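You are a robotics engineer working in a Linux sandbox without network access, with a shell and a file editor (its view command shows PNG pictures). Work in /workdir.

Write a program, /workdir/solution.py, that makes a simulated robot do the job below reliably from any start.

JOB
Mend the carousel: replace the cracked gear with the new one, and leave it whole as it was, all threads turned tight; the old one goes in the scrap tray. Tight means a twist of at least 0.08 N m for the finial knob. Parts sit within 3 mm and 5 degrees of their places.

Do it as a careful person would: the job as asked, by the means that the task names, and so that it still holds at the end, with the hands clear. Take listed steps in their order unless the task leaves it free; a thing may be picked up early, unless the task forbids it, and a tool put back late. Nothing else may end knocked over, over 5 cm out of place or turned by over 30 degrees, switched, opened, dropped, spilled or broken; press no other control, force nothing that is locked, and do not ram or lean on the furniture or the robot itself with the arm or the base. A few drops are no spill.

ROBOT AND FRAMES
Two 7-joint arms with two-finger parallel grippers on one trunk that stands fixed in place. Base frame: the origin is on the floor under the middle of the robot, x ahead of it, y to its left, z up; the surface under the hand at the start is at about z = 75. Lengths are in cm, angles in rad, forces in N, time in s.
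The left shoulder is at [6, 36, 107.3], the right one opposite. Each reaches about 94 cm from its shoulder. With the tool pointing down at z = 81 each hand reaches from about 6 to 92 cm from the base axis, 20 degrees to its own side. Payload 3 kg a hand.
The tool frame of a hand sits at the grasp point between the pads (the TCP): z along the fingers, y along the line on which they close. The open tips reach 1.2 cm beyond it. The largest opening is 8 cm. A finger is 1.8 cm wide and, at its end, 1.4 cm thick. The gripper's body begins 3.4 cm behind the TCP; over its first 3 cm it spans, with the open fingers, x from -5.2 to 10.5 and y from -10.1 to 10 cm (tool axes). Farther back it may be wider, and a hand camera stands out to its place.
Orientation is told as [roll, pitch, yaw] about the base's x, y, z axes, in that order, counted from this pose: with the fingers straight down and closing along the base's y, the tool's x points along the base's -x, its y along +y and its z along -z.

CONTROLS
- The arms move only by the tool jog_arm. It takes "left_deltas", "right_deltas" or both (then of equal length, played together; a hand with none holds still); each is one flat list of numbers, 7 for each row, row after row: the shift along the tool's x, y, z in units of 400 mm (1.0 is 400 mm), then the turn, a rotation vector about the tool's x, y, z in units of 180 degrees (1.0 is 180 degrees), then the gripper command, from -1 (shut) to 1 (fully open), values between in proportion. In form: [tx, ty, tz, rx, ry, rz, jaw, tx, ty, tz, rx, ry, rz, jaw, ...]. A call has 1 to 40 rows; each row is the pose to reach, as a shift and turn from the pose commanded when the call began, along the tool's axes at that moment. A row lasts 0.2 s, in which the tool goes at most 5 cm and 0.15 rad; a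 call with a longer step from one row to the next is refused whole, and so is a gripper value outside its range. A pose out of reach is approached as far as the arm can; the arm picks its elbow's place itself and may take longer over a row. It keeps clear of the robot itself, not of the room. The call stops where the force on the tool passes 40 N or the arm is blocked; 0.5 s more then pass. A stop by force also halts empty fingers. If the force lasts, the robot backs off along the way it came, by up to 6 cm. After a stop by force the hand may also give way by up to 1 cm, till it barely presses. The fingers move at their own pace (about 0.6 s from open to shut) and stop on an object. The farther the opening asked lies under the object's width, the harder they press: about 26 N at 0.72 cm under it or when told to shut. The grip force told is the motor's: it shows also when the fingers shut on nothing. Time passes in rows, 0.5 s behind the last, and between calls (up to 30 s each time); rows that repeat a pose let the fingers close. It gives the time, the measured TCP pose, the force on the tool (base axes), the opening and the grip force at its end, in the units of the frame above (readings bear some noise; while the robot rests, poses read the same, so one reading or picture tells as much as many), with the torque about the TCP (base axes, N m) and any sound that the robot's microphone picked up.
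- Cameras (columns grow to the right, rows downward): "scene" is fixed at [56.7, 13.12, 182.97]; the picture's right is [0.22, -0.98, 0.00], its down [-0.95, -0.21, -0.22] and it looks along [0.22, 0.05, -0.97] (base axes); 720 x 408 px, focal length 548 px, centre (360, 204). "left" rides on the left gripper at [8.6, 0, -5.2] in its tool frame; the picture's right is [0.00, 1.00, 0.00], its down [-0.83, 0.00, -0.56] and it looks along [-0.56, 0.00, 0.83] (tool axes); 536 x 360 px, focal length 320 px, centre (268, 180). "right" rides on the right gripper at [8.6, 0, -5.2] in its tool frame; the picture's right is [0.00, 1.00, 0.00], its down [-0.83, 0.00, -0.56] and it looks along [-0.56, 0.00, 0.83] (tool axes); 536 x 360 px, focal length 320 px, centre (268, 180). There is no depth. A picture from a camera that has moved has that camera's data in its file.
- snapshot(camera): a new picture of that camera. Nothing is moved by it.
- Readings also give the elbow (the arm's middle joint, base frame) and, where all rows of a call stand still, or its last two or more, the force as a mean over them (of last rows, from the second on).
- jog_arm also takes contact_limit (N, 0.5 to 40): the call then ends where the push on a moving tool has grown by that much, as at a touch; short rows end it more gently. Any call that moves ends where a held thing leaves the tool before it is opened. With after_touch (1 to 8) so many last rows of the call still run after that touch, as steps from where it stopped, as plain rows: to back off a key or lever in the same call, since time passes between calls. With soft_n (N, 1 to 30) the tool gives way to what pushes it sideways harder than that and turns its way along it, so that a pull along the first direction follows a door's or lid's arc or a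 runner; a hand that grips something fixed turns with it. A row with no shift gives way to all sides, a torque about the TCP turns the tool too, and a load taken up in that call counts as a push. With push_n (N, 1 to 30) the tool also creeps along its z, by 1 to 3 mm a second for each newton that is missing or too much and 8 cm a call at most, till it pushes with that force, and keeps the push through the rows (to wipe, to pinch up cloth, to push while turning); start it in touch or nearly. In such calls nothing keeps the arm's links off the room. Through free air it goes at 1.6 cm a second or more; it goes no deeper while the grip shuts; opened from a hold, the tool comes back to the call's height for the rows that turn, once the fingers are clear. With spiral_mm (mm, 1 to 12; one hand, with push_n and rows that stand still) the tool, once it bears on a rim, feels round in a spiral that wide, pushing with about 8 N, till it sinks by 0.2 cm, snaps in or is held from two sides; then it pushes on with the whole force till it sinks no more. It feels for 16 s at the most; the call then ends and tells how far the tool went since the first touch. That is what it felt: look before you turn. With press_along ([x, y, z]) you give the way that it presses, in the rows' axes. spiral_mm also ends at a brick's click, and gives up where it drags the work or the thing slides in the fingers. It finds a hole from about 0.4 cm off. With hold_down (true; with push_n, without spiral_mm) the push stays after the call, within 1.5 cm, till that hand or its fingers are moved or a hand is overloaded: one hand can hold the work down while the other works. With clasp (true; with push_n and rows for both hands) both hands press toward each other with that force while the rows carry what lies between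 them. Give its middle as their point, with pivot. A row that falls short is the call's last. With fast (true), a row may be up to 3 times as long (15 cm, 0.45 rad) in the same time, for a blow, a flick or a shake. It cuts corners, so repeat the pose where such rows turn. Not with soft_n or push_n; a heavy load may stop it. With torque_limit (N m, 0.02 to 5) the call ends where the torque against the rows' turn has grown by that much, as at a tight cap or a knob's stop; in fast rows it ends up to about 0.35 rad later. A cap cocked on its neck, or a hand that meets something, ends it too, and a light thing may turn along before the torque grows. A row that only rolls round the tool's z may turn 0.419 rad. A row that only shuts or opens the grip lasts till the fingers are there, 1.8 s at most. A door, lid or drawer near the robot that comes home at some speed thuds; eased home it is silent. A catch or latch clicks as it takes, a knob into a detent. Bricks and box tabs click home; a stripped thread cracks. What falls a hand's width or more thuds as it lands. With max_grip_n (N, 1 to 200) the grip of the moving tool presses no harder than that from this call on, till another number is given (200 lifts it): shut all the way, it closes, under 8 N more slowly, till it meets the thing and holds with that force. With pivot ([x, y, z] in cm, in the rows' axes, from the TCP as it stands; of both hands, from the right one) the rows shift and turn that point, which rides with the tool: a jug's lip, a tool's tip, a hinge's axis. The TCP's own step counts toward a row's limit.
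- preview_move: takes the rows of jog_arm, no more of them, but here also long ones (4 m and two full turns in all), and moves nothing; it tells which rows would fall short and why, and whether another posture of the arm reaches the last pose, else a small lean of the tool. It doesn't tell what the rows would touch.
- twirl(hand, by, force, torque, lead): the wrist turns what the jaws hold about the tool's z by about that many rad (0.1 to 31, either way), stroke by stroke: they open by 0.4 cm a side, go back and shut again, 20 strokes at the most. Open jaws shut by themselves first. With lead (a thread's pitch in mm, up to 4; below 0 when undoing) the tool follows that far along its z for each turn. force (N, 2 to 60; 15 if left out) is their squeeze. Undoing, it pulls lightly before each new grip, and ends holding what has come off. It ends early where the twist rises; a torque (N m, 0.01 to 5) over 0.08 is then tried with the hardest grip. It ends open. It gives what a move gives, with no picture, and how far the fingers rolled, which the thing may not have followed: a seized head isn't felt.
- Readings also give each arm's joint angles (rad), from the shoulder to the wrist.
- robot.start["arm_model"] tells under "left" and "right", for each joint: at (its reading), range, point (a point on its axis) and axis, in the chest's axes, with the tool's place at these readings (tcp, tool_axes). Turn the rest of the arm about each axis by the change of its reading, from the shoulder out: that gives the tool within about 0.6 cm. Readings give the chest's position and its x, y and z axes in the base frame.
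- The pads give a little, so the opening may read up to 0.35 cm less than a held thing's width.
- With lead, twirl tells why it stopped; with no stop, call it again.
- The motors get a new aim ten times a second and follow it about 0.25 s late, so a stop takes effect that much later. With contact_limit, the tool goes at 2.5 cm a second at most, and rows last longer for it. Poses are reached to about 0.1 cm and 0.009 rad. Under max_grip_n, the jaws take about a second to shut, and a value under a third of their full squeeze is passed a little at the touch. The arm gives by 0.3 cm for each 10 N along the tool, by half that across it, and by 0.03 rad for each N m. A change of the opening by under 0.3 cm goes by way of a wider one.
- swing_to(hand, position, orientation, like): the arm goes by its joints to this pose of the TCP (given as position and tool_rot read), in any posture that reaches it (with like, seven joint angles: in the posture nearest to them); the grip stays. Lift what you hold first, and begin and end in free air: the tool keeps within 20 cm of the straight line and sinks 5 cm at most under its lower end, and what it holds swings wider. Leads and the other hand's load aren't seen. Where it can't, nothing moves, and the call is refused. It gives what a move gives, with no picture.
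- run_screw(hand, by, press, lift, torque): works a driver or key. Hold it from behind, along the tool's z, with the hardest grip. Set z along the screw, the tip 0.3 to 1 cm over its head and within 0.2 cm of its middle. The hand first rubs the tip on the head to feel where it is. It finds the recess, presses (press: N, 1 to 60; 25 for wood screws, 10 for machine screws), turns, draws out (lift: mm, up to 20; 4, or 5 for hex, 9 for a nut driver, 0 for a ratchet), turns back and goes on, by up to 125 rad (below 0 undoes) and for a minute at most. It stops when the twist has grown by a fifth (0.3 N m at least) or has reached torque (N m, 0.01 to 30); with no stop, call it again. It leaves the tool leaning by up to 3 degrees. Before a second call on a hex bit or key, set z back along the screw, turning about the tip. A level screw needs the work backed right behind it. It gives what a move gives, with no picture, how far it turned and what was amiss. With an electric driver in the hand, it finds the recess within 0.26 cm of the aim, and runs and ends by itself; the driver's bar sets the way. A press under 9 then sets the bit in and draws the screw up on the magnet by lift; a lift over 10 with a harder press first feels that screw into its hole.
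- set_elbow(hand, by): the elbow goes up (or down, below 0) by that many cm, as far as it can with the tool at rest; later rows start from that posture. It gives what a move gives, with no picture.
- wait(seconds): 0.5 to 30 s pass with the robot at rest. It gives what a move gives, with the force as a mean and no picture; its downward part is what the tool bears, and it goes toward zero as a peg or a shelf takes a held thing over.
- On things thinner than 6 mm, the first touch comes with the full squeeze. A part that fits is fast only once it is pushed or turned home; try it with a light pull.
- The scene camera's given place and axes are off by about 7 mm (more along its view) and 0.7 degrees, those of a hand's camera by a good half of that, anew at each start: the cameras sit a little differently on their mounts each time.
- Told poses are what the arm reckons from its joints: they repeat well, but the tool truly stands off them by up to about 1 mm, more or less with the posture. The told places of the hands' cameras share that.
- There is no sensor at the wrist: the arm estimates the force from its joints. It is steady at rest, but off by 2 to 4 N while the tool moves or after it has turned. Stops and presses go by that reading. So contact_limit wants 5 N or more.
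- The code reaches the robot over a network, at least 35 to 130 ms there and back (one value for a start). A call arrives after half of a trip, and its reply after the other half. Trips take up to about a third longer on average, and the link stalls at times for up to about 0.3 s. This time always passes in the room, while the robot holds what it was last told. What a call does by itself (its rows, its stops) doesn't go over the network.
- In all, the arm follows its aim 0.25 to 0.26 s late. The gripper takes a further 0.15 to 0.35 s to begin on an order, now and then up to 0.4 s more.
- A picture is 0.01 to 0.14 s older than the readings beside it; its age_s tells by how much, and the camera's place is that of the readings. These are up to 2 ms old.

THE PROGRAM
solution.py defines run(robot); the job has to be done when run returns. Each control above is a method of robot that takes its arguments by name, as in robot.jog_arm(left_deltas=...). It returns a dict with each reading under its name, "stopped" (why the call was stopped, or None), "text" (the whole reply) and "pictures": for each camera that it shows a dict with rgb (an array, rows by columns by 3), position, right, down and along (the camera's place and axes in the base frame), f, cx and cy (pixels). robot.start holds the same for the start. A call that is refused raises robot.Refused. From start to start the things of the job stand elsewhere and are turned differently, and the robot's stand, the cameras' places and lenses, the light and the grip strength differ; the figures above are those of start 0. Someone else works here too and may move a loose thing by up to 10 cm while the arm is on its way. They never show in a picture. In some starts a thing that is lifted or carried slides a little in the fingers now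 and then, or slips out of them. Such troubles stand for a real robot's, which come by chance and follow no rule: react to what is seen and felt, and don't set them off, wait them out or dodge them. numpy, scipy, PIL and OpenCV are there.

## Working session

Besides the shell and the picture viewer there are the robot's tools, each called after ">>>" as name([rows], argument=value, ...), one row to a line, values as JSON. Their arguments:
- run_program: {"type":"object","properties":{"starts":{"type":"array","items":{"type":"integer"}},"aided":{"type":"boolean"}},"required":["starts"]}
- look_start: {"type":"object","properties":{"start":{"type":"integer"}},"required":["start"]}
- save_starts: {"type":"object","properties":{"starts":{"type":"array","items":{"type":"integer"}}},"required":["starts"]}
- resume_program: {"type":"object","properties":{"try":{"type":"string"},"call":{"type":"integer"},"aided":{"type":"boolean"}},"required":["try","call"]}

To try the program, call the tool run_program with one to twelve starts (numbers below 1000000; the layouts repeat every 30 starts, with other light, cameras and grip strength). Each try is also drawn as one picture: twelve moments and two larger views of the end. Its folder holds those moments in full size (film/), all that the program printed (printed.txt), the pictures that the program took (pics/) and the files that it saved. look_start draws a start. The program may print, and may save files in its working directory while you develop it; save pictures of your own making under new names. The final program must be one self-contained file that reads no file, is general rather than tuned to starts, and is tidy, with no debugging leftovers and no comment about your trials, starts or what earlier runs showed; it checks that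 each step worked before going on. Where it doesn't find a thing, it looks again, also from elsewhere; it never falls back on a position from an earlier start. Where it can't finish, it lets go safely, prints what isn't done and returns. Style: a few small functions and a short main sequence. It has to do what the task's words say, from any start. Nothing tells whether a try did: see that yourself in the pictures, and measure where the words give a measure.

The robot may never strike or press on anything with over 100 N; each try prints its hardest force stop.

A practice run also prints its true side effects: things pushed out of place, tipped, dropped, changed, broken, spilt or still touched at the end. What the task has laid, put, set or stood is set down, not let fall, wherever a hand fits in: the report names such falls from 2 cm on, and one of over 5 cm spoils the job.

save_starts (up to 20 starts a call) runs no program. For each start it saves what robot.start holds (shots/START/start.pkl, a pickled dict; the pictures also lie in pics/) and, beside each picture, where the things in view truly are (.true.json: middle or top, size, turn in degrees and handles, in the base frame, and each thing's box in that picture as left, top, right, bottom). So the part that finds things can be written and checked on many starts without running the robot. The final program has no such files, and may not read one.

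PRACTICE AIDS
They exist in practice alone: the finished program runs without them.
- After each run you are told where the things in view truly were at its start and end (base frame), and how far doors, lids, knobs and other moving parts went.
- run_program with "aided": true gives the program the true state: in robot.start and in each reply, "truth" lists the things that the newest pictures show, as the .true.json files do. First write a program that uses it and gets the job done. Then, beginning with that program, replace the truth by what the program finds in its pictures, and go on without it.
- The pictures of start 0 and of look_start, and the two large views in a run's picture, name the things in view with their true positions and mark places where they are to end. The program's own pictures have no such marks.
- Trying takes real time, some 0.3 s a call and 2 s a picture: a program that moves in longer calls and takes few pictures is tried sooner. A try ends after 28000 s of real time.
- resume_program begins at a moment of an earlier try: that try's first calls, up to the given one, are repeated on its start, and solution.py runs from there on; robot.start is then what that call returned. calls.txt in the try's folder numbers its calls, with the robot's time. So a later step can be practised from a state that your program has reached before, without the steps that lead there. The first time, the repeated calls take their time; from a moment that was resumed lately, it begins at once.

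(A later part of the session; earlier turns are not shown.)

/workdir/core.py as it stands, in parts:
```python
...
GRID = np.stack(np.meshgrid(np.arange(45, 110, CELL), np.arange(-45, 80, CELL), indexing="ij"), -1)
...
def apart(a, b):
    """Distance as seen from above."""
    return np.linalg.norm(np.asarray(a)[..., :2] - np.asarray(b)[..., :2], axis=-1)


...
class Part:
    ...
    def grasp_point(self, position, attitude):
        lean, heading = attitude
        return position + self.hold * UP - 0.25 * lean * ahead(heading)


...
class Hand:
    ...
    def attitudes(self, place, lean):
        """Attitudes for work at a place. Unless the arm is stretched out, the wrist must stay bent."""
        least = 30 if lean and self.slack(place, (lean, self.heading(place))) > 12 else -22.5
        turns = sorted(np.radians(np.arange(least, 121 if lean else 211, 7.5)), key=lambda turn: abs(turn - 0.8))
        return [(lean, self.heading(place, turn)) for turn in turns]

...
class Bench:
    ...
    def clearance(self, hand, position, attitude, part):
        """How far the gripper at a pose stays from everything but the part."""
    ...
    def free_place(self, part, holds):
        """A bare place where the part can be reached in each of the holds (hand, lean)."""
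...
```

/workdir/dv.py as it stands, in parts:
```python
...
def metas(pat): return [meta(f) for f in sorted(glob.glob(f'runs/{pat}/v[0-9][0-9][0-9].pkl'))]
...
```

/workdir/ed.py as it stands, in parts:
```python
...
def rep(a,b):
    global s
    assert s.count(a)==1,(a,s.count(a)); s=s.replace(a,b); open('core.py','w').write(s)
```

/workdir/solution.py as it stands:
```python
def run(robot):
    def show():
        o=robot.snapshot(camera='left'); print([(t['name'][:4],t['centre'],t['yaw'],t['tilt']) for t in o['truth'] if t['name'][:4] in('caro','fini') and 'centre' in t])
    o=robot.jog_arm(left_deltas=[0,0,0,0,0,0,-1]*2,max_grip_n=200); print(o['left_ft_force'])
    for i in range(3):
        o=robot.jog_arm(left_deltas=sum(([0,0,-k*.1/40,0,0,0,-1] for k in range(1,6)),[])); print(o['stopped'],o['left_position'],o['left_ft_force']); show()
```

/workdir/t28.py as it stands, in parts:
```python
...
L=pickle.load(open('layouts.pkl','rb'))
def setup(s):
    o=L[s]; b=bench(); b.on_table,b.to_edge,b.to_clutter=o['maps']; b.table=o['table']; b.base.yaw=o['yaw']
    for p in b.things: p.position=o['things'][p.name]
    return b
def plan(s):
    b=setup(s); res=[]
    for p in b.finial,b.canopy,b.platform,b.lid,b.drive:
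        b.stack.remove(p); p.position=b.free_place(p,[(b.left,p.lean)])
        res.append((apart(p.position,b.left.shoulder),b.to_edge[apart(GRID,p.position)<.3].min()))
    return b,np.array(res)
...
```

```bash
cd /workdir && sed -n 690,1100p core.py; cat t28.py; cat ed.py; cat dev.py
```

```text
        if any(hand is self.right for hand, _ in holds):
            handy = 72, 0
        for edge, margin in (7.5, 1.5), (6.6, 0.6), (max(part.radius, 4), 0.6):
            room = self.to_edge > edge
            for other in self.things:
                if other is not part:
                    spacing = margin * (2.7 if other in (self.base, self.new_gear) else 1.4)
                    room &= apart(GRID, other.position) > part.radius + other.radius + spacing
            places = np.c_[GRID[room], np.full(room.sum(), self.table)]
            for place in places[np.argsort((places[:, :2] - handy) ** 2 @ [3, 1])][::3]:
                if all(self.attitude(*hold, part, place, [margin]) for hold in holds):
                    return place
        raise Trouble(f"there is no room for the {part.name}")

    def holds_for(self, part, target):
        """The hold in which a part can be taken where it lies, and the one that brings it to the target."""
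        far = target is self.tray and not self.attitude(self.left, part.lean, part, target.position, [0.8])
        holds = [(hand, lean) for hand in ([self.right, self.left] if far else [self.left, self.right])
                 for lean in ([part.lean] if part in self.stack else [part.lean, 0.0, FLAT])]
        for hold in holds:
            if self.attitude(*hold, part, part.position):
                return hold, holds[0]
        raise Trouble(f"no hand reaches the {part.name}")

    def use(self, hand):
        """Let the other hand go out of the way."""
        if hand is not self.hand:
            self.hand.rest()
            self.hand = hand
            hand.unfold()

    # ---- handling

    def grasp(self, part, lean, landmark):
        """Grasp a part that has just been located, after a last look from close by."""
        hand, expected = self.hand, part.position
        attitude = self.attitude(hand, lean, part, expected)
        point = part.grasp_point(expected, attitude)
        hand.opening = part.width + 1.5
        hand.travel(np.r_[point[:2], LOOK_Z], attitude)
        hand.move(point + 3.3 * UP, step=2.5)
        if not self.measure(landmark, hand.view()) or apart(part.position, expected) > 0.3:
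            raise Mishap(f"the {part.name} has moved")
        hand.close_on(part.grasp_point(part.position, attitude), part.width)
        self.note_load(part, hand)

    def note_load(self, part, hand):
        self.load, self.taken = part, hand.wanted
        self.offset = hand.frame.inv().apply(part.position - hand.position) * [1, 0, 1]

    def righting(self, part, point, leans):
        """The attitude in which to take a fallen part, and the lean within a range that then makes it upright."""
        hand, options = self.hand, []
        for turn in np.radians(np.arange(-25, 300, 10)):
            heading = hand.heading(point, turn)
            along, across, up = Rotation.from_rotvec(-heading * UP).apply(part.axis)
            for lean in np.linspace(0, FLAT, 4):
                attitude, upright = (lean, heading), wrap(lean + np.arctan2(along, up))
                slack = hand.slack(point, attitude)
                if abs(across) < 0.2 and slack > 1 and leans[0] < upright < leans[1]:
                    room = min(1, slack / 5, self.clearance(hand, point, attitude, part))
                    cost = abs(across) - 0.3 * room + 0.05 * abs(turn - 1) + 0.1 * abs(upright - 0.5)
                    options.append((cost, attitude, upright))
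        if not options:
            raise Trouble(f"the hand does not reach the fallen {part.name}")
        return min(options)[1:]

    def stand_up(self, part):
        """Take a part that lies askew, turn it upright and park it. One that is overturned is taken by its rim."""
        hand, overturned = self.hand, part.axis[2] < 0.7
        hold, width = (0.4, 2 * part.outline[0, 0] - 0.1) if overturned else (part.hold, part.width)
        point = part.position + hold * part.axis
        point[2] = max(point[2], self.table + FINGERTIP + 0.1)
        attitude, upright = self.righting(part, point, (-2.5, -1.85) if overturned else (-0.1, FLAT + 0.05))
        hand.opening = width + 1.5
        hand.travel(np.r_[point[:2], LOOK_Z], attitude)
        hand.close_on(point, width)
        self.note_load(part, hand)
        if overturned:
            self.pass_over(upright)
        else:
            self.taken = upright, attitude[1]
        self.park((hand, part.lean))
        self.use(hand)

    def pass_over(self, lean):
        """Hold the load up at a lean, and let the other hand take it from above."""
        giver, part = self.hand, self.load
        taker = self.right if giver is self.left else self.left
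        sideways = giver.heading(MEETING, np.pi / 2)
        giver.level(CARRY_Z, step=1.5)
        giver.travel(MEETING, (FLAT, sideways))
        giver.travel(MEETING, (lean, sideways))
        part.position = giver.position + giver.frame.apply(self.offset)
        point = part.position + part.hold * UP
        taker.opening = part.width + 1.5
        taker.unfold()
        taker.level(point[2] + 10)
        taker.travel(point + 10 * UP, (0, giver.heading(MEETING)))
        try:
            taker.close_on(point, part.width)
            self.note_load(part, taker)
            giver.jaws(giver.gap + 1.5)
        finally:
            taker.level(point[2] + 10, step=1.5)
            taker.rest()
        giver.travel(MEETING, (FLAT, sideways))
        self.use(taker)

    def carry(self, place):
        """Bring the load over a place; returns where the TCP must go to put it there."""
        hand, part = self.hand, self.load
        attitude = self.attitude(hand, self.taken[0], part, place)
        if attitude is None:
            raise Trouble(f"the place for the {part.name} cannot be reached")
        if part in self.stack:
            if part is self.finial:
                self.unscrew()
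            self.stack.remove(part)
        hand.level(CARRY_Z, step=1.5)
        goal = place - tool_frame(*attitude).apply(self.offset)
        hand.travel(np.r_[goal[:2], CARRY_Z], attitude, step=3)
        return goal

    def release(self, place):
        part, self.load = self.load, None
        self.hand.jaws(self.hand.gap + 1.2)
        part.position, part.heading = place, self.hand.attitude[1]
        part.turned += self.hand.attitude[1] - self.taken[1]

    def set_down(self, place):
        """Let go of the load at a place, provided that it is felt to stand there."""
        if -0.3 < self.hand.touch(self.carry(place)) < 1.0:
            self.release(place)

    def park(self, *holds):
        """Set the load down on the bare table, where it can also be taken in any hold that is named."""
        while self.load:
            place = self.free_place(self.load, [(self.hand, self.taken[0]), *holds])
            self.set_down(place)
            if self.load:
                self.to_edge[apart(GRID, place) < self.load.radius + 3] = 0

    def put_on(self):
        """Lower the load over its axle or pin, let go and press it home."""
        hand, part = self.hand, self.load
        goal = self.carry(self.seat(part))
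        entry = goal + (part.entry - part.seat) * UP
        hand.move(entry + 1.6 * UP, step=0.45, contact_limit=8)
        hand.settle(entry + 1.0 * UP)
        if hand.press(entry - 0.7 * UP) and hand.position[2] > entry[2] - 0.35:
            down = hand.frame.inv().apply(-UP).tolist()
            hand.jog([np.zeros(6)] * 4, push_n=4, spiral_mm=3, press_along=down)
        goal[:2] = hand.aim[0][:2]
        if not -0.3 < hand.touch(goal) < part.entry - part.seat - 0.5:
            raise Mishap(f"the {part.name} does not go on")
        self.release(self.seat(part))
        self.stack.append(part)
        self.stripes = np.nan
        self.press_home(part, goal)

    def press_home(self, part, goal):
        """Press on a part's hub with the fingertips, and check its height."""
        hand = self.hand
        lift = part.solids[-1][1] + FINGERTIP - part.hold
        hand.level(hand.position[2] + lift + 0.5)
        hand.jaws(part.width - 0.8)
        if abs(hand.touch(goal + lift * UP)) > 0.25:
            raise Mishap(f"the {part.name} does not go home")

    def lose(self, part, place):
        """Note that a part lies somewhere near a place, any way up."""
        self.stack = [other for other in self.stack if other is not part]
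        self.load, part.fallen, part.position = None, True, np.r_[place[:2], self.table]

    def let_go(self):
        """Park the load, unless it was lost."""
        if self.hand.opening == 0:
            self.park()
        elif self.load:
            self.hand.jaws(self.load.width + 1.5)
            self.lose(self.load, self.hand.position)

    def recover(self, part):
        """Find a fallen part, and stand it up if need be."""
        if apart(part.position, self.seat(part)) > 1 or not self.examine(part):
            self.locate(part)
        if part.fallen:
            self.stand_up(part)

    def take(self, part, target):
        """Find a target and a part, and take the part; tells whether it can go to the target as it is held."""
        landmark = self.canopy if part is self.finial and part in self.stack else part
        if target:
            self.locate(self.top if target is self.base else target)
        self.locate(landmark)
        (hand, lean), needed = self.holds_for(part, target)
        if hand is self.hand:
            self.grasp(part, lean, landmark)
            if (hand, lean) == needed:
                return True
            self.park(needed)
            hand = needed[0]
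        self.use(hand)
        return False

    def handle(self, part, action, target=None):
        """Take a part and do an action with it; begin anew after a mishap."""
        mishaps = 0
        for _ in range(TRIES):
            try:
                self.let_go()
                self.match_camera()
                if part.fallen:
                    self.recover(part)
                elif self.take(part, target):
                    return action()
            except Mishap as mishap:
                print(f"Trying again: {mishap}.")
                mishaps += 1
                if mishaps > 1 and not self.load:
                    self.lose(part, part.position)
        raise Trouble(f"the {part.name} could not be handled")

    # ---- the finial

    def stroke(self, angle, hard=False):
        """Turn the finial clockwise, bearing on it so that the carousel stays put."""
        hand, finial, advance = self.hand, self.finial, PITCH * angle / (2 * np.pi)
        hand.jaws(0, 200 if hard else 12)
        hand.roll(0, 0.6 if hard else 0.3)
        hand.roll(angle, advance)
        hand.jaws(finial.width + 1.1)
        finial.position = finial.position - advance * UP
        hand.roll(-angle, hand.aim[0][2] - finial.position[2] - finial.hold)

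    def unscrew(self):
        """Turn the finial until it can be lifted without the carousel, and keep hold of it."""
        hand, finial, canopy = self.hand, self.finial, self.canopy
        for strokes in THREAD + 1, 2, THREAD:
            hand.jaws(finial.width + 1.1)
            hand.face(-0.3)
            self.stroke(-0.5, hard=True)
            for _ in range(strokes):
                self.stroke(-STROKE)
            hand.jaws(0)
            hand.roll(0, -1.3)
            if fit(canopy, [hand.view()], (1, 1, 1))[0][2] < canopy.position[2] + 0.4:
                return
            hand.roll(0, 1.3)
        raise Trouble("the finial does not come off")

    def screw(self):
        """Set the finial on the axle and run it down its thread."""
        hand, finial = self.hand, self.finial
        self.carry(self.seat(finial))
        hand.face(STROKE - 0.3)
        hand.level(LOOK_Z)
        if not self.measure(self.canopy, hand.view()):
            raise Mishap("the carousel has moved")
        tip = self.base.position + AXLE_TOP * UP
        entry = tip - hand.frame.apply(self.offset)
        hand.settle(entry + UP)
        if not -0.3 < hand.touch(entry) < 1.0:
            raise Mishap("the finial does not meet the axle")
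        finial.position = tip
        for _ in range(THREAD - 1):
            self.stroke(STROKE)
        if not any("rose" in hand.twirl(8, torque=0.05) for _ in range(3)):
            raise Mishap("the finial does not run down its thread")
        self.release(self.seat(finial))
        self.stack.append(finial)

    def tighten(self):
        """Nip the finial until the carousel, though pressed on the table, turns along, or the twist is felt."""
        hand = self.hand
        hand.face(0.8)
        self.measure(self.canopy, hand.view())
        start = self.base.turned
        for _ in range(5):
            self.stroke(0.25, hard=True)
            if self.measure(self.canopy, hand.view()) and start - self.base.turned > 0.05:
                return
        if "rose" not in hand.twirl(1, torque=0.1):
            raise Trouble("the finial does not get tight")

    # ---- the steps

    def move_carousel(self, place, turn=0.0):
        """Lift the whole carousel just off the table by its hub, and set it down close by."""
        def lift_over():
            hand = self.hand
            goal = hand.position + place - self.base.position
            hand.level(goal[2] + 1, step=0.2)
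            hand.move(goal + UP, (FLAT, self.taken[1] + turn), step=0.1)
            hand.touch(goal)
            self.release(self.canopy.position)
            self.shift(self.base, place)

        self.handle(self.canopy, lift_over)

    def take_apart(self):
        closer = self.left.within_reach(self.finial.position, (0, 0), 2) - self.finial.position
        if closer.any():
            self.move_carousel(self.base.position + closer)
        for part in self.finial, self.canopy, self.platform, self.lid, self.drive:
            self.handle(part, self.park)

    def scrap(self):
        self.set_down(self.tray.position + TRAY_FLOOR * UP)
        if self.load:
            raise Mishap("the floor of the tray is not felt")
        self.locate(self.tray)
        self.locate(self.old_gear)
        if apart(self.old_gear.position, self.tray.position) > 4:
            raise Mishap("the cracked gear is not in the tray")

    def remove_gear(self):
        self.locate(self.base)
        self.old_gear.position = self.seat(self.old_gear)
        self.handle(self.old_gear, self.scrap, self.tray)
        self.use(self.left)

    def rebuild(self):
        for part in self.new_gear, self.drive, self.lid, self.platform, self.canopy:
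            self.handle(part, self.put_on, self.base)
        self.handle(self.finial, self.screw, self.base)

    def put_back(self):
        """Stand the carousel as it was found."""
        if apart(self.home, self.base.position) > 0.2 or abs(self.base.turned) > 0.05:
            self.move_carousel(self.home, -self.base.turned)
        self.locate(self.canopy)


def run(robot):
    bench = Bench(robot)
    steps = {"finding the things": bench.survey,
             "taking the carousel apart": bench.take_apart,
             "scrapping the cracked gear": bench.remove_gear,
             "rebuilding the carousel with the new gear": bench.rebuild,
             "tightening the finial": bench.tighten,
             "standing the carousel as it was": bench.put_back}
    try:
        for name in list(steps):
            steps[name]()
            del steps[name]
        print("The carousel is mended.")
    except (Trouble, robot.Refused) as trouble:
        print(f"Stopped because {trouble}. Not done: {', '.join(steps)}.")
    for step in bench.let_go, bench.hand.rest:
        with suppress(Trouble, robot.Refused):
            step()
from dv import *
import time
L=pickle.load(open('layouts.pkl','rb'))
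def setup(s):
    o=L[s]; b=bench(); b.on_table,b.to_edge,b.to_clutter=o['maps']; b.table=o['table']; b.base.yaw=o['yaw']
    for p in b.things: p.position=o['things'][p.name]
    return b
def plan(s):
    b=setup(s); res=[]
    for p in b.finial,b.canopy,b.platform,b.lid,b.drive:
        b.stack.remove(p); p.position=b.free_place(p,[(b.left,p.lean)])
        res.append((apart(p.position,b.left.shoulder),b.to_edge[apart(GRID,p.position)<.3].min()))
    return b,np.array(res)
def draw(s,b):
    k=3; im=np.dstack([(b.to_edge>0)*110+(b.to_clutter==0)*50]*3).astype(np.uint8); im[abs(apart(GRID,b.left.shoulder)-78.5)<.25]=200
    im=cv2.resize(im,None,fx=k,fy=k,interpolation=0)
    for p,c in zip(b.things,[(0,0,255),(0,0,255),(0,255,0),(255,255,0),(255,255,255),(255,0,0),(200,150,0),(200,255,255),(255,120,0)]):
        q=(p.position[:2]-GRID[0,0])/CELL*k; cv2.circle(im,(int(q[1]),int(q[0])),int(p.radius/CELL*k),c,-1)
    im=cv2.resize(im[::-1,::-1],None,fx=1/k,fy=1/k,interpolation=cv2.INTER_AREA); cv2.putText(im,str(s),(3,122),0,.4,(255,255,0),1); return im
if __name__=='__main__':
    ims=[]; R_=[]; t0=time.time()
    for s in sorted(L):
        b,r=plan(s); ims.append(draw(s,b)); R_.append(r)
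    R_=np.array(R_); print('far',np.sort(R_[...,0].ravel())[::-1][:30].round(0),'edge',np.sort(R_[...,1].ravel())[:12],time.time()-t0); sheet(ims,5)
s=open('core.py').read()
def between(a,b,new):
    global s
    assert s.count(a)==1,(a,s.count(a)); i=s.index(a); j=s.index(b,i) if b else len(s); s=s[:i]+new+s[j:]; open('core.py','w').write(s)
def rep(a,b):
    global s
    assert s.count(a)==1,(a,s.count(a)); s=s.replace(a,b); open('core.py','w').write(s)


# ================= development wrapper =================
import pickle as _pk, sys as _sys, time as _time, traceback as _tb
np.set_printoptions(suppress=True, precision=2, linewidth=200)
_NAMES={'axle':'carousel base','base':'carousel base','cracked gear':'cracked gear','new gear':'new gear','green gear':'green gear','lid':'base lid','platform':'car platform','canopy':'striped canopy','finial':'finial knob','tray':'scrap tray'}
class _Dev:
    truth={}; n=0; t=0; bench=None; seen={}
def _who():
    f=_sys._getframe(2); out=[]; part=None
    while f and f.f_code.co_name not in ('run',):
        if f.f_code.co_name not in ('jog','<listcomp>','<genexpr>','call'): out.append(f.f_code.co_name)
        if part is None and isinstance(f.f_locals.get('part'),Part): part=f.f_locals['part']
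        f=f.f_back
    return '<'.join(out[:4]),part or (_Dev.bench and _Dev.bench.finial)
def _true(part):
    for k,t in _Dev.truth.items():
        if k==_NAMES[part.name] or (part.name=='green gear' and 'gear' in k and k not in ('new gear','cracked gear')): return t
def _ts(part):
    t=part and _true(part)
    return f"{part.name} true {t['centre'][:2]} foot {t['foot_top_z'][0]} y{t['yaw']:.0f} t{t['tilt']}" if t else ''
class _Robot:
    def __init__(s,r): s.r=r; s.start=r.start; s.Refused=r.Refused
    def __getattr__(s,name):
        def call(**kw):
            who,part=_who(); _Dev.n+=1
            try: o=getattr(s.r,name)(**kw)
            except s.r.Refused as e: print(f'#{_Dev.n} REFUSED',who,e); raise
            if name=='snapshot':
                _Dev.truth={t['name']:t for t in o.get('truth',[]) if 'centre' in t}
                b=_Dev.bench; h=b.hand; pic=dict(o['pictures'][kw['camera']]); del pic['rgb']
                _pk.dump(dict(pic=pic,truth=_Dev.truth,who=who,part=part and part.name,side=kw['camera'],mount=h.mount.copy(),table=b.table,pos=h.position,quat=h.frame.as_quat(),gap=h.gap,
                    things={p.name:(None if p.position is None else p.position.copy(),p.yaw) for p in b.things},stack=[p.name for p in b.stack]),open(f'v{_Dev.n:03d}.pkl','wb'))
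                print(f'#{_Dev.n} snap {who} {_ts(part)} | {_ts(b.base)}')
            elif 'time' in o and name!='wait':
                side=kw.get('hand') or ('left' if 'left_deltas' in kw else 'right')
                extra=[x[:200] for x in o['text'].split('\n') if not x.startswith(('left_','right_','left joints','right joints','chest','time','stops so','stopped'))]
                print(f"#{_Dev.n} t{o['time']} {side[0]} {who} p{np.array(o[side+'_position'])} F{np.array(o[side+'_ft_force'])} gap {o[side+'_finger_gap']} g{o[side+'_grasp_force']} q{np.array(o[side+'_joint angles']).round(1)}",'STOP '+o['stopped'].split(';')[0][:150] if o['stopped'] else '',extra or '')
            return o
        return call
_fit=fit
def fit(part,views,*a,**k):
    r=_fit(part,views,*a,**k); t=_true(part)
    if _sys._getframe(1).f_code.co_name=='posture': return r
    print('   fit',part.name,r[0][:3],'d',r[0][:3]-part.position,'ang',np.degrees(r[0][3:6]).round(1),'share %.2f'%r[2],*(['err',r[0][:2]-t['centre'][:2]] if t else []),*(['mount',r[1][:3],np.degrees(r[1][3:])] if r[1].any() else []))
    return r
_init=Bench.__init__
def _init2(s,*a): _init(s,*a); _Dev.bench=s
Bench.__init__=_init2
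_run=run
def run(robot):
    try: _run(_Robot(robot))
    except Exception: print(_tb.format_exc())
    print(' '*2500)
_touch=Hand.touch
def _touch2(s,p):
    r=_touch(s,p); print('   TOUCH',_sys._getframe(1).f_code.co_name,round(r,2)); return r
Hand.touch=_touch2
_sight=Bench.sightings
def _sight2(s,part,view,near,known):
    r=_sight(s,part,view,near,known); print('   sight',part.name,r[:4].tolist(),'max %.2f'%s.likeness(part,view,known).max()); return r
Bench.sightings=_sight2
_posture=posture
def posture(part,views):
    r=_posture(part,views); t=_true(part)
    print('POSTURE',part.name,'share %.2f'%r[0],r[1],'tilt %.0f way %.0f'%(np.degrees(np.arccos(np.clip(r[2][2],-1,1))),np.degrees(np.arctan2(r[2][1],r[2][0]))),'true',t and (t['centre'],t['tilt']))
    return r
```

```bash
cd /workdir && cat t27.py dv.py; ls; ls -d tries/039* 2>/dev/null || ls -d */039* | head
```

```text
# cache of table maps and layouts for planning
from dv import *
out={}
for d in sorted(glob.glob('runs/0[23][0-9]_*'),reverse=True):
    s=int(d.split('start')[1])%30
    if s in out: continue
    ms=metas(d[5:])
    if len(ms)<16 or 'survey' not in ms[3]['who'] and 'look' not in ms[3]['who']: continue
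    b=bench(); o=next((m for m in ms if 'grasp' in m['who']),None)
    if o is None: continue
    for p in b.things: p.position=o['things'][p.name][0]
    b.table=o['table']; b.map_table([view(m) for m in ms[:4]])
    out[s]=dict(things={p.name:p.position for p in b.things},maps=(b.on_table,b.to_edge,b.to_clutter),table=b.table,yaw=ms[-1]['things']['base'][1],d=d)
pickle.dump(out,open('layouts.pkl','wb')); print(sorted(out))
"""dev helpers: load logged views"""
import pickle, glob, os, re, sys, numpy as np, cv2, importlib
import core
from core import *
np.set_printoptions(suppress=True, precision=2, linewidth=200)
NAMES={'base':'carousel base','cracked gear':'cracked gear','new gear':'new gear','green gear':'green drive gear','lid':'base lid','platform':'car platform','canopy':'striped canopy','finial':'finial knob','tray':'scrap tray'}
class R:
    start=pickle.load(open('/workdir/shots/0/start.pkl','rb'))
def bench(): return core.Bench(R)
def parts(): return {p.name:p for p in bench().things}
def meta(f):
    o=pickle.load(open(f,'rb')); o['f']=f; o['n']=int(re.search(r'v(\d+)\.pkl',f)[1]); o['dir']=os.path.dirname(f); o['tag']=o['dir'].replace('runs/','').replace('_start','_')+'#%d'%o['n']; return o
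def rgb(o):
    k=sorted(glob.glob(o['dir']+'/v[0-9][0-9][0-9].pkl')).index(o['f'])
    fs=sorted((f for f in glob.glob(o['dir']+'/pics/*.png') if '/000_' not in f),key=lambda f:int(os.path.basename(f).split('_')[0]))
    return cv2.imread(fs[k])[...,::-1].copy()
def metas(pat): return [meta(f) for f in sorted(glob.glob(f'runs/{pat}/v[0-9][0-9][0-9].pkl'))]
def view(o):
    h=bench().left; h.mount=o['mount'].copy(); h.position=o['pos']; h.frame=Rotation.from_quat(o['quat']); h.gap=o['gap']
    return core.View(dict(o['pic'],rgb=rgb(o)),h)
def true(o,name):
    t=o['truth'].get(NAMES[name]); return None if t is None else np.r_[t['centre'][:2],t['foot_top_z'][0]]
def sheet(ims,cols,out='pics/a.png'):
    ims=list(ims)
    while len(ims)%cols: ims.append(ims[0]*0)
    cv2.imwrite(out,np.vstack([np.hstack(ims[i:i+cols]) for i in range(0,len(ims),cols)])[...,::-1])
def crop(o,c,w,size=300,pts=(),label=None,img=None):
    s=size/w; M=np.array([[s,0,size/2-s*c[0]],[0,s,size/2-s*c[1]]])
    im=cv2.warpAffine(rgb(o) if img is None else img,M,(size,size),flags=cv2.INTER_CUBIC)
    for P,col in pts:
        for p in P:
            if np.isfinite(p).all(): cv2.circle(im,tuple(int(round(x)) for x in M@[p[0],p[1],1]),1,col,-1)
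    cv2.putText(im,label or o['tag'],(3,12),0,.4,(255,255,0),1); return im
def whole(o,sc=.5,img=None,label=None):
    im=cv2.resize((rgb(o) if img is None else img),None,fx=sc,fy=sc,interpolation=cv2.INTER_AREA); cv2.putText(im,label or o['tag'],(3,12),0,.4,(255,255,0),1); return im
cal0.py
cal1.py
core.py
core_v1.py
core_v2.py
core_v2b.py
core_v3.py
core_v3b.py
core_v4.py
dev.py
dev_exp.py
dev_exp2.py
dev_survey.py
dev_truth.py
dv.py
e1.py
e2.py
e3.py
e30.py
e31.py
e32.py
e33.py
e34.py
e35.py
e36.py
e4.py
ed.py
last.sh
layouts.pkl
lg.sh
lib0.py
mont.py
o1.txt
o2.txt
o22.txt
pics
pm.py
pm2.py
runs
s22.sh
shots
sm.sh
solution.py
start0
t1.py
t10.py
t11.py
t12.py
t13.py
t14.py
t15.py
t16.py
t17.py
t18.py
t19.py
t2.py
t20.py
t21.py
t22.py
t23.py
t24.py
t25.py
t26.py
t27.py
t28.py
t3.py
t4.py
t5.py
t6.py
t7.py
t8.py
t9.py
tab.py
tab.txt
vis.py
xs.sh
runs/039_start30
runs/039_start34
runs/039_start36
runs/039_start38
runs/039_start39
runs/039_start40
runs/039_start41
runs/039_start42
runs/039_start43
runs/039_start44
```

```bash
cd /workdir && python - <<'E'
from t28 import *
print(L[9]['d'])
ms=metas('039_start39')
for m in ms[-1:]:
    print({k:v[0].round(1).tolist() for k,v in m['things'].items()})
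b,r=plan(9); print({p.name:p.position.round(1).tolist() for p in b.things})
E
python t28.py
```

```text
runs/039_start39
{'base': [69.1, 17.1, 75.0], 'cracked gear': [79.5, -14.3, 75.4], 'green gear': [69.1, 17.1, 77.1], 'lid': [89.1, 53.0, 75.0], 'platform': [75.0, 47.0, 75.0], 'canopy': [70.0, 33.5, 75.0], 'finial': [65.5, 50.0, 75.0], 'new gear': [66.5, 16.6, 76.0], 'tray': [79.5, -14.5, 75.0]}
{'base': [68.9, 16.9, 75.0], 'cracked gear': [68.9, 16.9, 76.0], 'green gear': [80.5, 34.0, 75.0], 'lid': [81.0, 24.0, 75.0], 'platform': [75.0, 47.5, 75.0], 'canopy': [70.0, 34.0, 75.0], 'finial': [65.5, 50.0, 75.0], 'new gear': [74.5, -1.9, 75.0], 'tray': [79.5, -15.0, 75.0]}
far [86. 85. 85. 83. 81. 81. 81. 81. 80. 79. 79. 79. 79. 79. 79. 78. 78. 78. 78. 77. 77. 77. 77. 77. 77. 77. 77. 77. 77. 76.] edge [6.8  6.95 6.96 7.52 7.52 7.52 7.52 7.52 7.52 7.52 7.52 7.52] 15.689035654067993
```

View /workdir/pics/a.png

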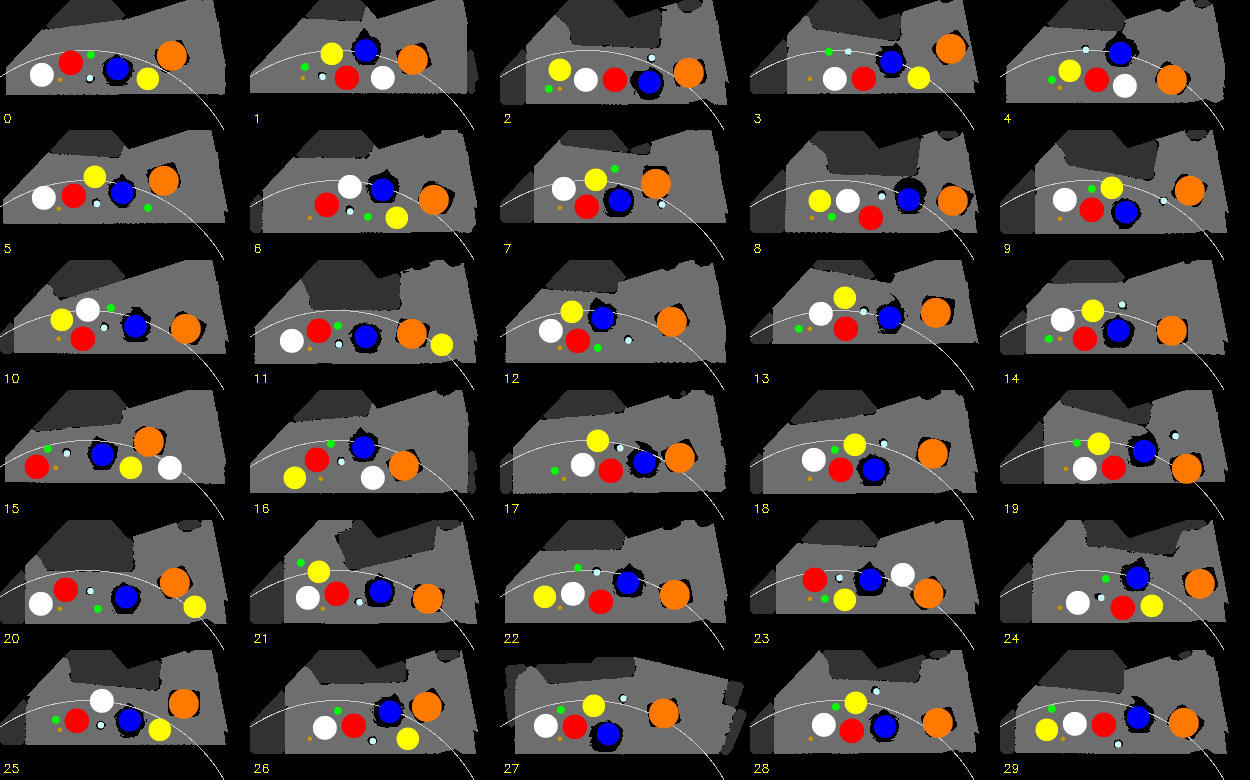

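```bash
cd /workdir && grep -n "release\|TOUCH\|Trying\|Stopped" runs/039_start39/printed.txt | cut -c1-150 | head -40; python - <<'E'
from t28 import *
ms=metas('039_start39')
m=[m for m in ms if m['part']=='lid' and 'grasp' in m['who']][0]
b=setup(9)
for p in b.things: p.position=m['things'][p.name][0]
print({p.name:p.position.round(1).tolist() for p in b.things})
b.stack=[p for p in b.things if p.name in m['stack'] and p.name!='lid']
print(b.free_place(b.lid,[(b.left,FLAT)]))
for place in [(81,24),(81.5,24),(82,25),(81,23),(83,25),(82,23)]:
    place=np.r_[place,75]
    print(place,b.to_edge[apart(GRID,place)<.3],[(o.name,round(apart(place,o.position)-o.radius-5.8,1)) for o in b.things],[round(b.clearance(b.left,b.lid.grasp_point(place,a),a,b.lid),1) for a in b.left.attitudes(place,FLAT)])
E
```

```text
98:   TOUCH set_down -0.0
99:#104 t221.3 l jaws<release<set_down<park p[65.48 50.   76.3 ] F[2.  1.  2.1] gap 3.54 g0.0 q[-0.2  0.7  0.   1.9  0.   0.5 -2.4]  
117:   TOUCH set_down -0.02
118:#120 t253.6 l jaws<release<set_down<park p[69.9  33.4  79.28] F[-1.4  0.3 -0.8] gap 3.54 g0.1 q[ 0.3  0.7 -0.2  1.9 -1.2  0.6 -0.9]  
136:   TOUCH set_down 0.05
137:#136 t286.3 l jaws<release<set_down<park p[74.91 46.85 79.4 ] F[-1.   2.9  1.2] gap 3.56 g0.0 q[ 0.2  0.8 -0.3  1.8 -1.2  0.4 -1.1]  
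157:   TOUCH set_down 0.26
158:#154 t326.7 l jaws<release<set_down<park p[88.91 52.88 77.66] F[-1.1  0.4 -1.4] gap 3.9 g0.0 q[-0.2  1.2 -0.1  1.1 -0.9  0.2 -1.9]  
175:   TOUCH set_down 0.0
176:#170 t362.9 l jaws<release<set_down<park p[79.85 29.4  77.63] F[ 0.  -0.2 -2.5] gap 2.91 g0.0 q[ 0.3  0.9 -0.3  1.6 -1.4  0.2 -1.2]  
215:   TOUCH set_down -0.02
216:#206 t430.8 r jaws<release<set_down<scrap p[ 79.49 -14.46  77.39] F[-1.8 -0.5 -0.5] gap 2.44 g0.0 q[ 0.3  1.   0.   1.4 -0.9  0.5 -1.6]  
252:   TOUCH put_on 0.54
253:#238 t488.5 l jaws<release<put_on<handle p[66.35 16.44 78.54] F[ 1.  -0.4 -0.5] gap 2.42 g0.0 q[ 0.5  0.7 -0.1  1.9 -0.8  0.7 -1.1]  
257:   TOUCH press_home 0.08
285:   TOUCH put_on -0.01
286:#266 t541.6 l jaws<release<put_on<handle p[68.95 17.03 79.8 ] F[ 0.1 -1.1 -2.3] gap 2.94 g0.0 q[ 0.5  0.7 -0.1  1.9 -1.5  0.4 -0.9]  
290:   TOUCH press_home -0.06
305:Trying again: the lid has moved.
322:Stopped because no hand reaches the lid. Not done: rebuilding the carousel with the new gear, tightening the finial, standing the carousel as it w
{'base': [69.0, 17.0, 75.0], 'cracked gear': [69.0, 17.0, 76.0], 'green gear': [69.0, 17.0, 77.1], 'lid': [69.0, 17.0, 77.6], 'platform': [75.0, 47.0, 75.0], 'canopy': [70.0, 33.5, 75.0], 'finial': [65.5, 50.0, 75.0], 'new gear': [74.5, -1.9, 75.0], 'tray': [79.5, -15.0, 75.0]}
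[81.   25.   74.95]
[81 24 75] [6.96] [('base', np.float64(2.3)), ('cracked gear', np.float64(6.4)), ('green gear', np.float64(6.1)), ('lid', np.float64(2.3)), ('platform', np.float64(12.0)), ('canopy', np.float64(2.5)), ('finial', np.float64(23.3)), ('new gear', np.float64(19.2)), ('tray', np.float64(25.7))] [np.float64(0.0), np.float64(-0.5), np.float64(-0.1), np.float64(-1.6), np.float64(-0.2), np.float64(-2.1), np.float64(0.0), np.float64(-2.0), np.float64(0.5), np.float64(-1.2), np.float64(1.0), np.float64(-0.1), np.float64(0.6), np.float64(0.0), np.float64(-0.2), np.float64(0.0), np.float64(0.7), np.float64(0.0), np.float64(0.7), np.float64(0.0)]
[81.5 24.  75. ] [6.5] [('base', np.float64(2.7)), ('cracked gear', np.float64(6.8)), ('green gear', np.float64(6.5)), ('lid', np.float64(2.7)), ('platform', np.float64(12.1)), ('canopy', np.float64(2.9)), ('finial', np.float64(23.5)), ('new gear', np.float64(19.4)), ('tray', np.float64(25.8))] [np.float64(-0.2), np.float64(-1.0), np.float64(-0.1), np.float64(-2.0), np.float64(-0.0), np.float64(-2.4), np.float64(-0.1), np.float64(-2.1), np.float64(0.8), np.float64(-1.2), np.float64(1.1), np.float64(0.0), np.float64(1.1), np.float64(0.0), np.float64(-0.1), np.float64(0.0), np.float64(0.7), np.float64(0.0), np.float64(0.7), np.float64(0.0)]
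[82 25 75] [6.32] [('base', np.float64(3.6)), ('cracked gear', np.float64(7.7)), ('green gear', np.float64(7.4)), ('lid', np.float64(3.6)), ('platform', np.float64(11.3)), ('canopy', np.float64(2.7)), ('finial', np.float64(23.0)), ('new gear', np.float64(20.4)), ('tray', np.float64(26.8))] [np.float64(0.0), np.float64(-1.0), np.float64(0.1), np.float64(-2.2), np.float64(-0.0), np.float64(-2.7), np.float64(-0.1), np.float64(-2.4), np.float64(1.5), np.float64(-1.5), np.float64(2.1), np.float64(-0.2), np.float64(1.5), np.float64(0.0), np.float64(0.7), np.float64(0.0), np.float64(0.7), np.float64(0.0), np.float64(0.7), np.float64(0.0)]
[81 23 75] [6.67] [('base', np.float64(1.8)), ('cracked gear', np.float64(5.9)), ('green gear', np.float64(5.6)), ('lid', np.float64(1.8)), ('platform', np.float64(12.9)), ('canopy', np.float64(3.2)), ('finial', np.float64(24.1)), ('new gear', np.float64(18.3)), ('tray', np.float64(24.7))] [np.float64(-0.4), np.float64(-0.8), np.float64(-0.2), np.float64(-1.6), np.float64(-0.3), np.float64(-1.9), np.float64(-0.4), np.float64(-1.6), np.float64(-0.2), np.float64(-0.8), np.float64(0.4), np.float64(0.0), np.float64(0.6), np.float64(0.0), np.float64(-0.1), np.float64(0.0), np.float64(0.1), np.float64(0.0), np.float64(0.5), np.float64(0.0)]
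[83 25 75] [5.39] [('base', np.float64(4.5)), ('cracked gear', np.float64(8.6)), ('green gear', np.float64(8.3)), ('lid', np.float64(4.5)), ('platform', np.float64(11.6)), ('canopy', np.float64(3.5)), ('finial', np.float64(23.5)), ('new gear', np.float64(20.7)), ('tray', np.float64(26.9))] [np.float64(-0.3), np.float64(-1.7), np.float64(-0.1), np.float64(-2.8), np.float64(-0.2), np.float64(-3.0), np.float64(-0.2), np.float64(-2.4), np.float64(1.6), np.float64(-1.2), np.float64(2.5), np.float64(0.0), np.float64(2.3), np.float64(0.0), np.float64(1.6), np.float64(0.0), np.float64(0.7), np.float64(0.0), np.float64(0.7), np.float64(0.0)]
[82 23 75] [5.7] [('base', np.float64(2.7)), ('cracked gear', np.float64(6.8)), ('green gear', np.float64(6.5)), ('lid', np.float64(2.7)), ('platform', np.float64(13.2)), ('canopy', np.float64(3.9)), ('finial', np.float64(24.6)), ('new gear', np.float64(18.5)), ('tray', np.float64(24.8))] [np.float64(-0.5), np.float64(-1.6), np.float64(0.0), np.float64(-2.4), np.float64(-0.1), np.float64(-2.4), np.float64(-0.2), np.float64(-1.8), np.float64(0.1), np.float64(-0.7), np.float64(1.0), np.float64(0.0), np.float64(1.5), np.float64(0.0), np.float64(0.5), np.float64(0.0), np.float64(0.5), np.float64(0.0), np.float64(0.7), np.float64(0.0)]
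```

```bash
cd /workdir && python - <<'E'
from ed import *
rep('''        for edge, margin in (7.5, 1.5), (6.6, 0.6), (max(part.radius, 4), 0.6):
            room = self.to_edge > edge
''','''        stretch = np.minimum(apart(GRID, self.left.shoulder), apart(GRID, self.right.shoulder))
        for reach, edge, margin in (78, 7.5, 1.5), (78, 6.6, 0.6), (82, 6.6, 0.6), (90, max(part.radius, 4), 0.6):
            room = (self.to_edge > edge) & (stretch < reach)
''')
E
sed -i 's/res.append((apart(p.position,b.left.shoulder),/res.append((min(apart(p.position,b.left.shoulder),apart(p.position,b.right.shoulder)),/' t28.py; python t28.py
```

```text
far [78. 77. 77. 77. 77. 77. 77. 77. 77. 77. 76. 76. 76. 76. 76. 76. 75. 75. 75. 75. 75. 75. 75. 75. 75. 75. 74. 74. 74. 73.] edge [6.71 6.8  6.95 6.95 6.96 7.52 7.52 7.52 7.52 7.52 7.52 7.52] 18.027470588684082
```

View /workdir/pics/a.png

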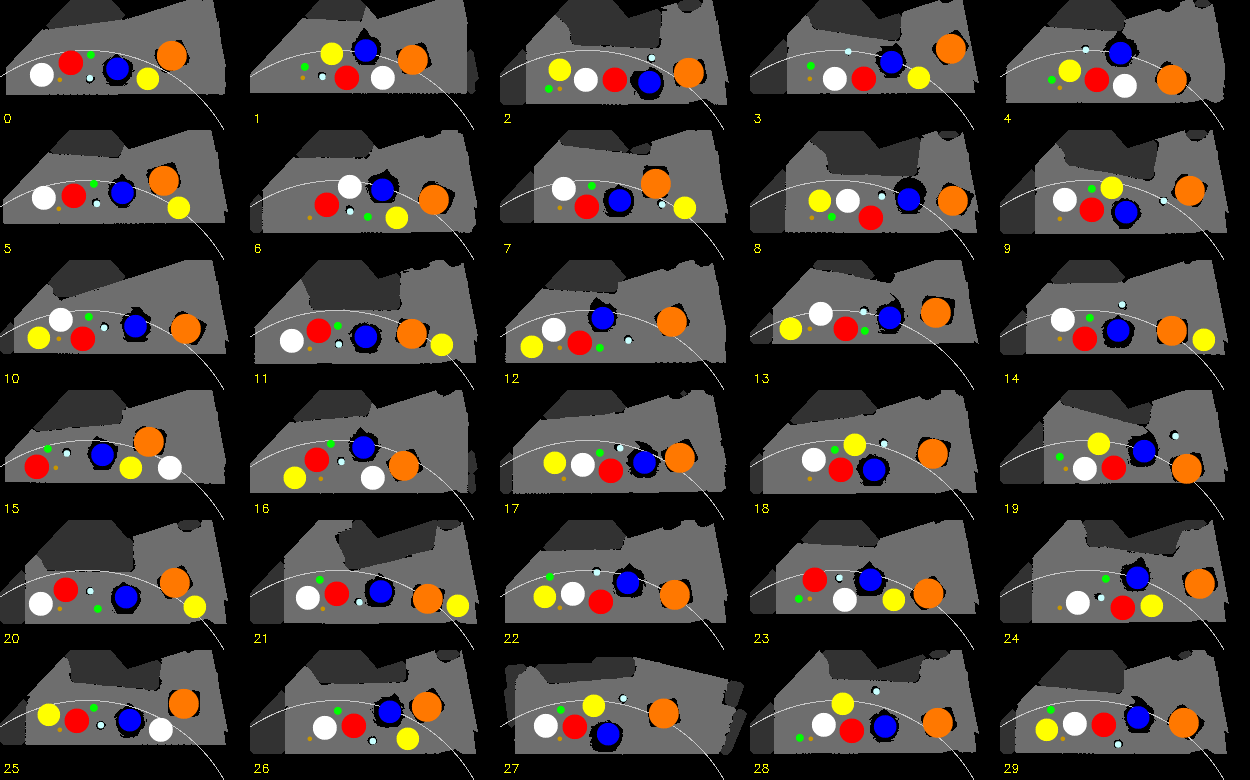

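```bash
cd /workdir && cat core.py dev.py > solution.py && python -c "import solution" && cat sm.sh
```

```text
for d in runs/$1_*; do echo "== $d $(grep -E '^(Trying|Stopped|The car|Trace)' $d/printed.txt | cut -c1-100 | tr '\n' ' ') $(grep -o 'heard: [a-z]*' $d/printed.txt | tr '\n' ' ') spirals $(grep -cE '^#[0-9]+ t[0-9.]+ l put_on' $d/printed.txt) nips $(( $(grep -c 'snap view<tighten' $d/printed.txt) - 1 )) oor $(grep -c 'out of reach' $d/printed.txt)"; grep TOUCH $d/printed.txt | awk '$3>0.14||$3<-0.14{printf "%s%d %s, ", substr($2,1,3),NR,$3}'; echo; done
```

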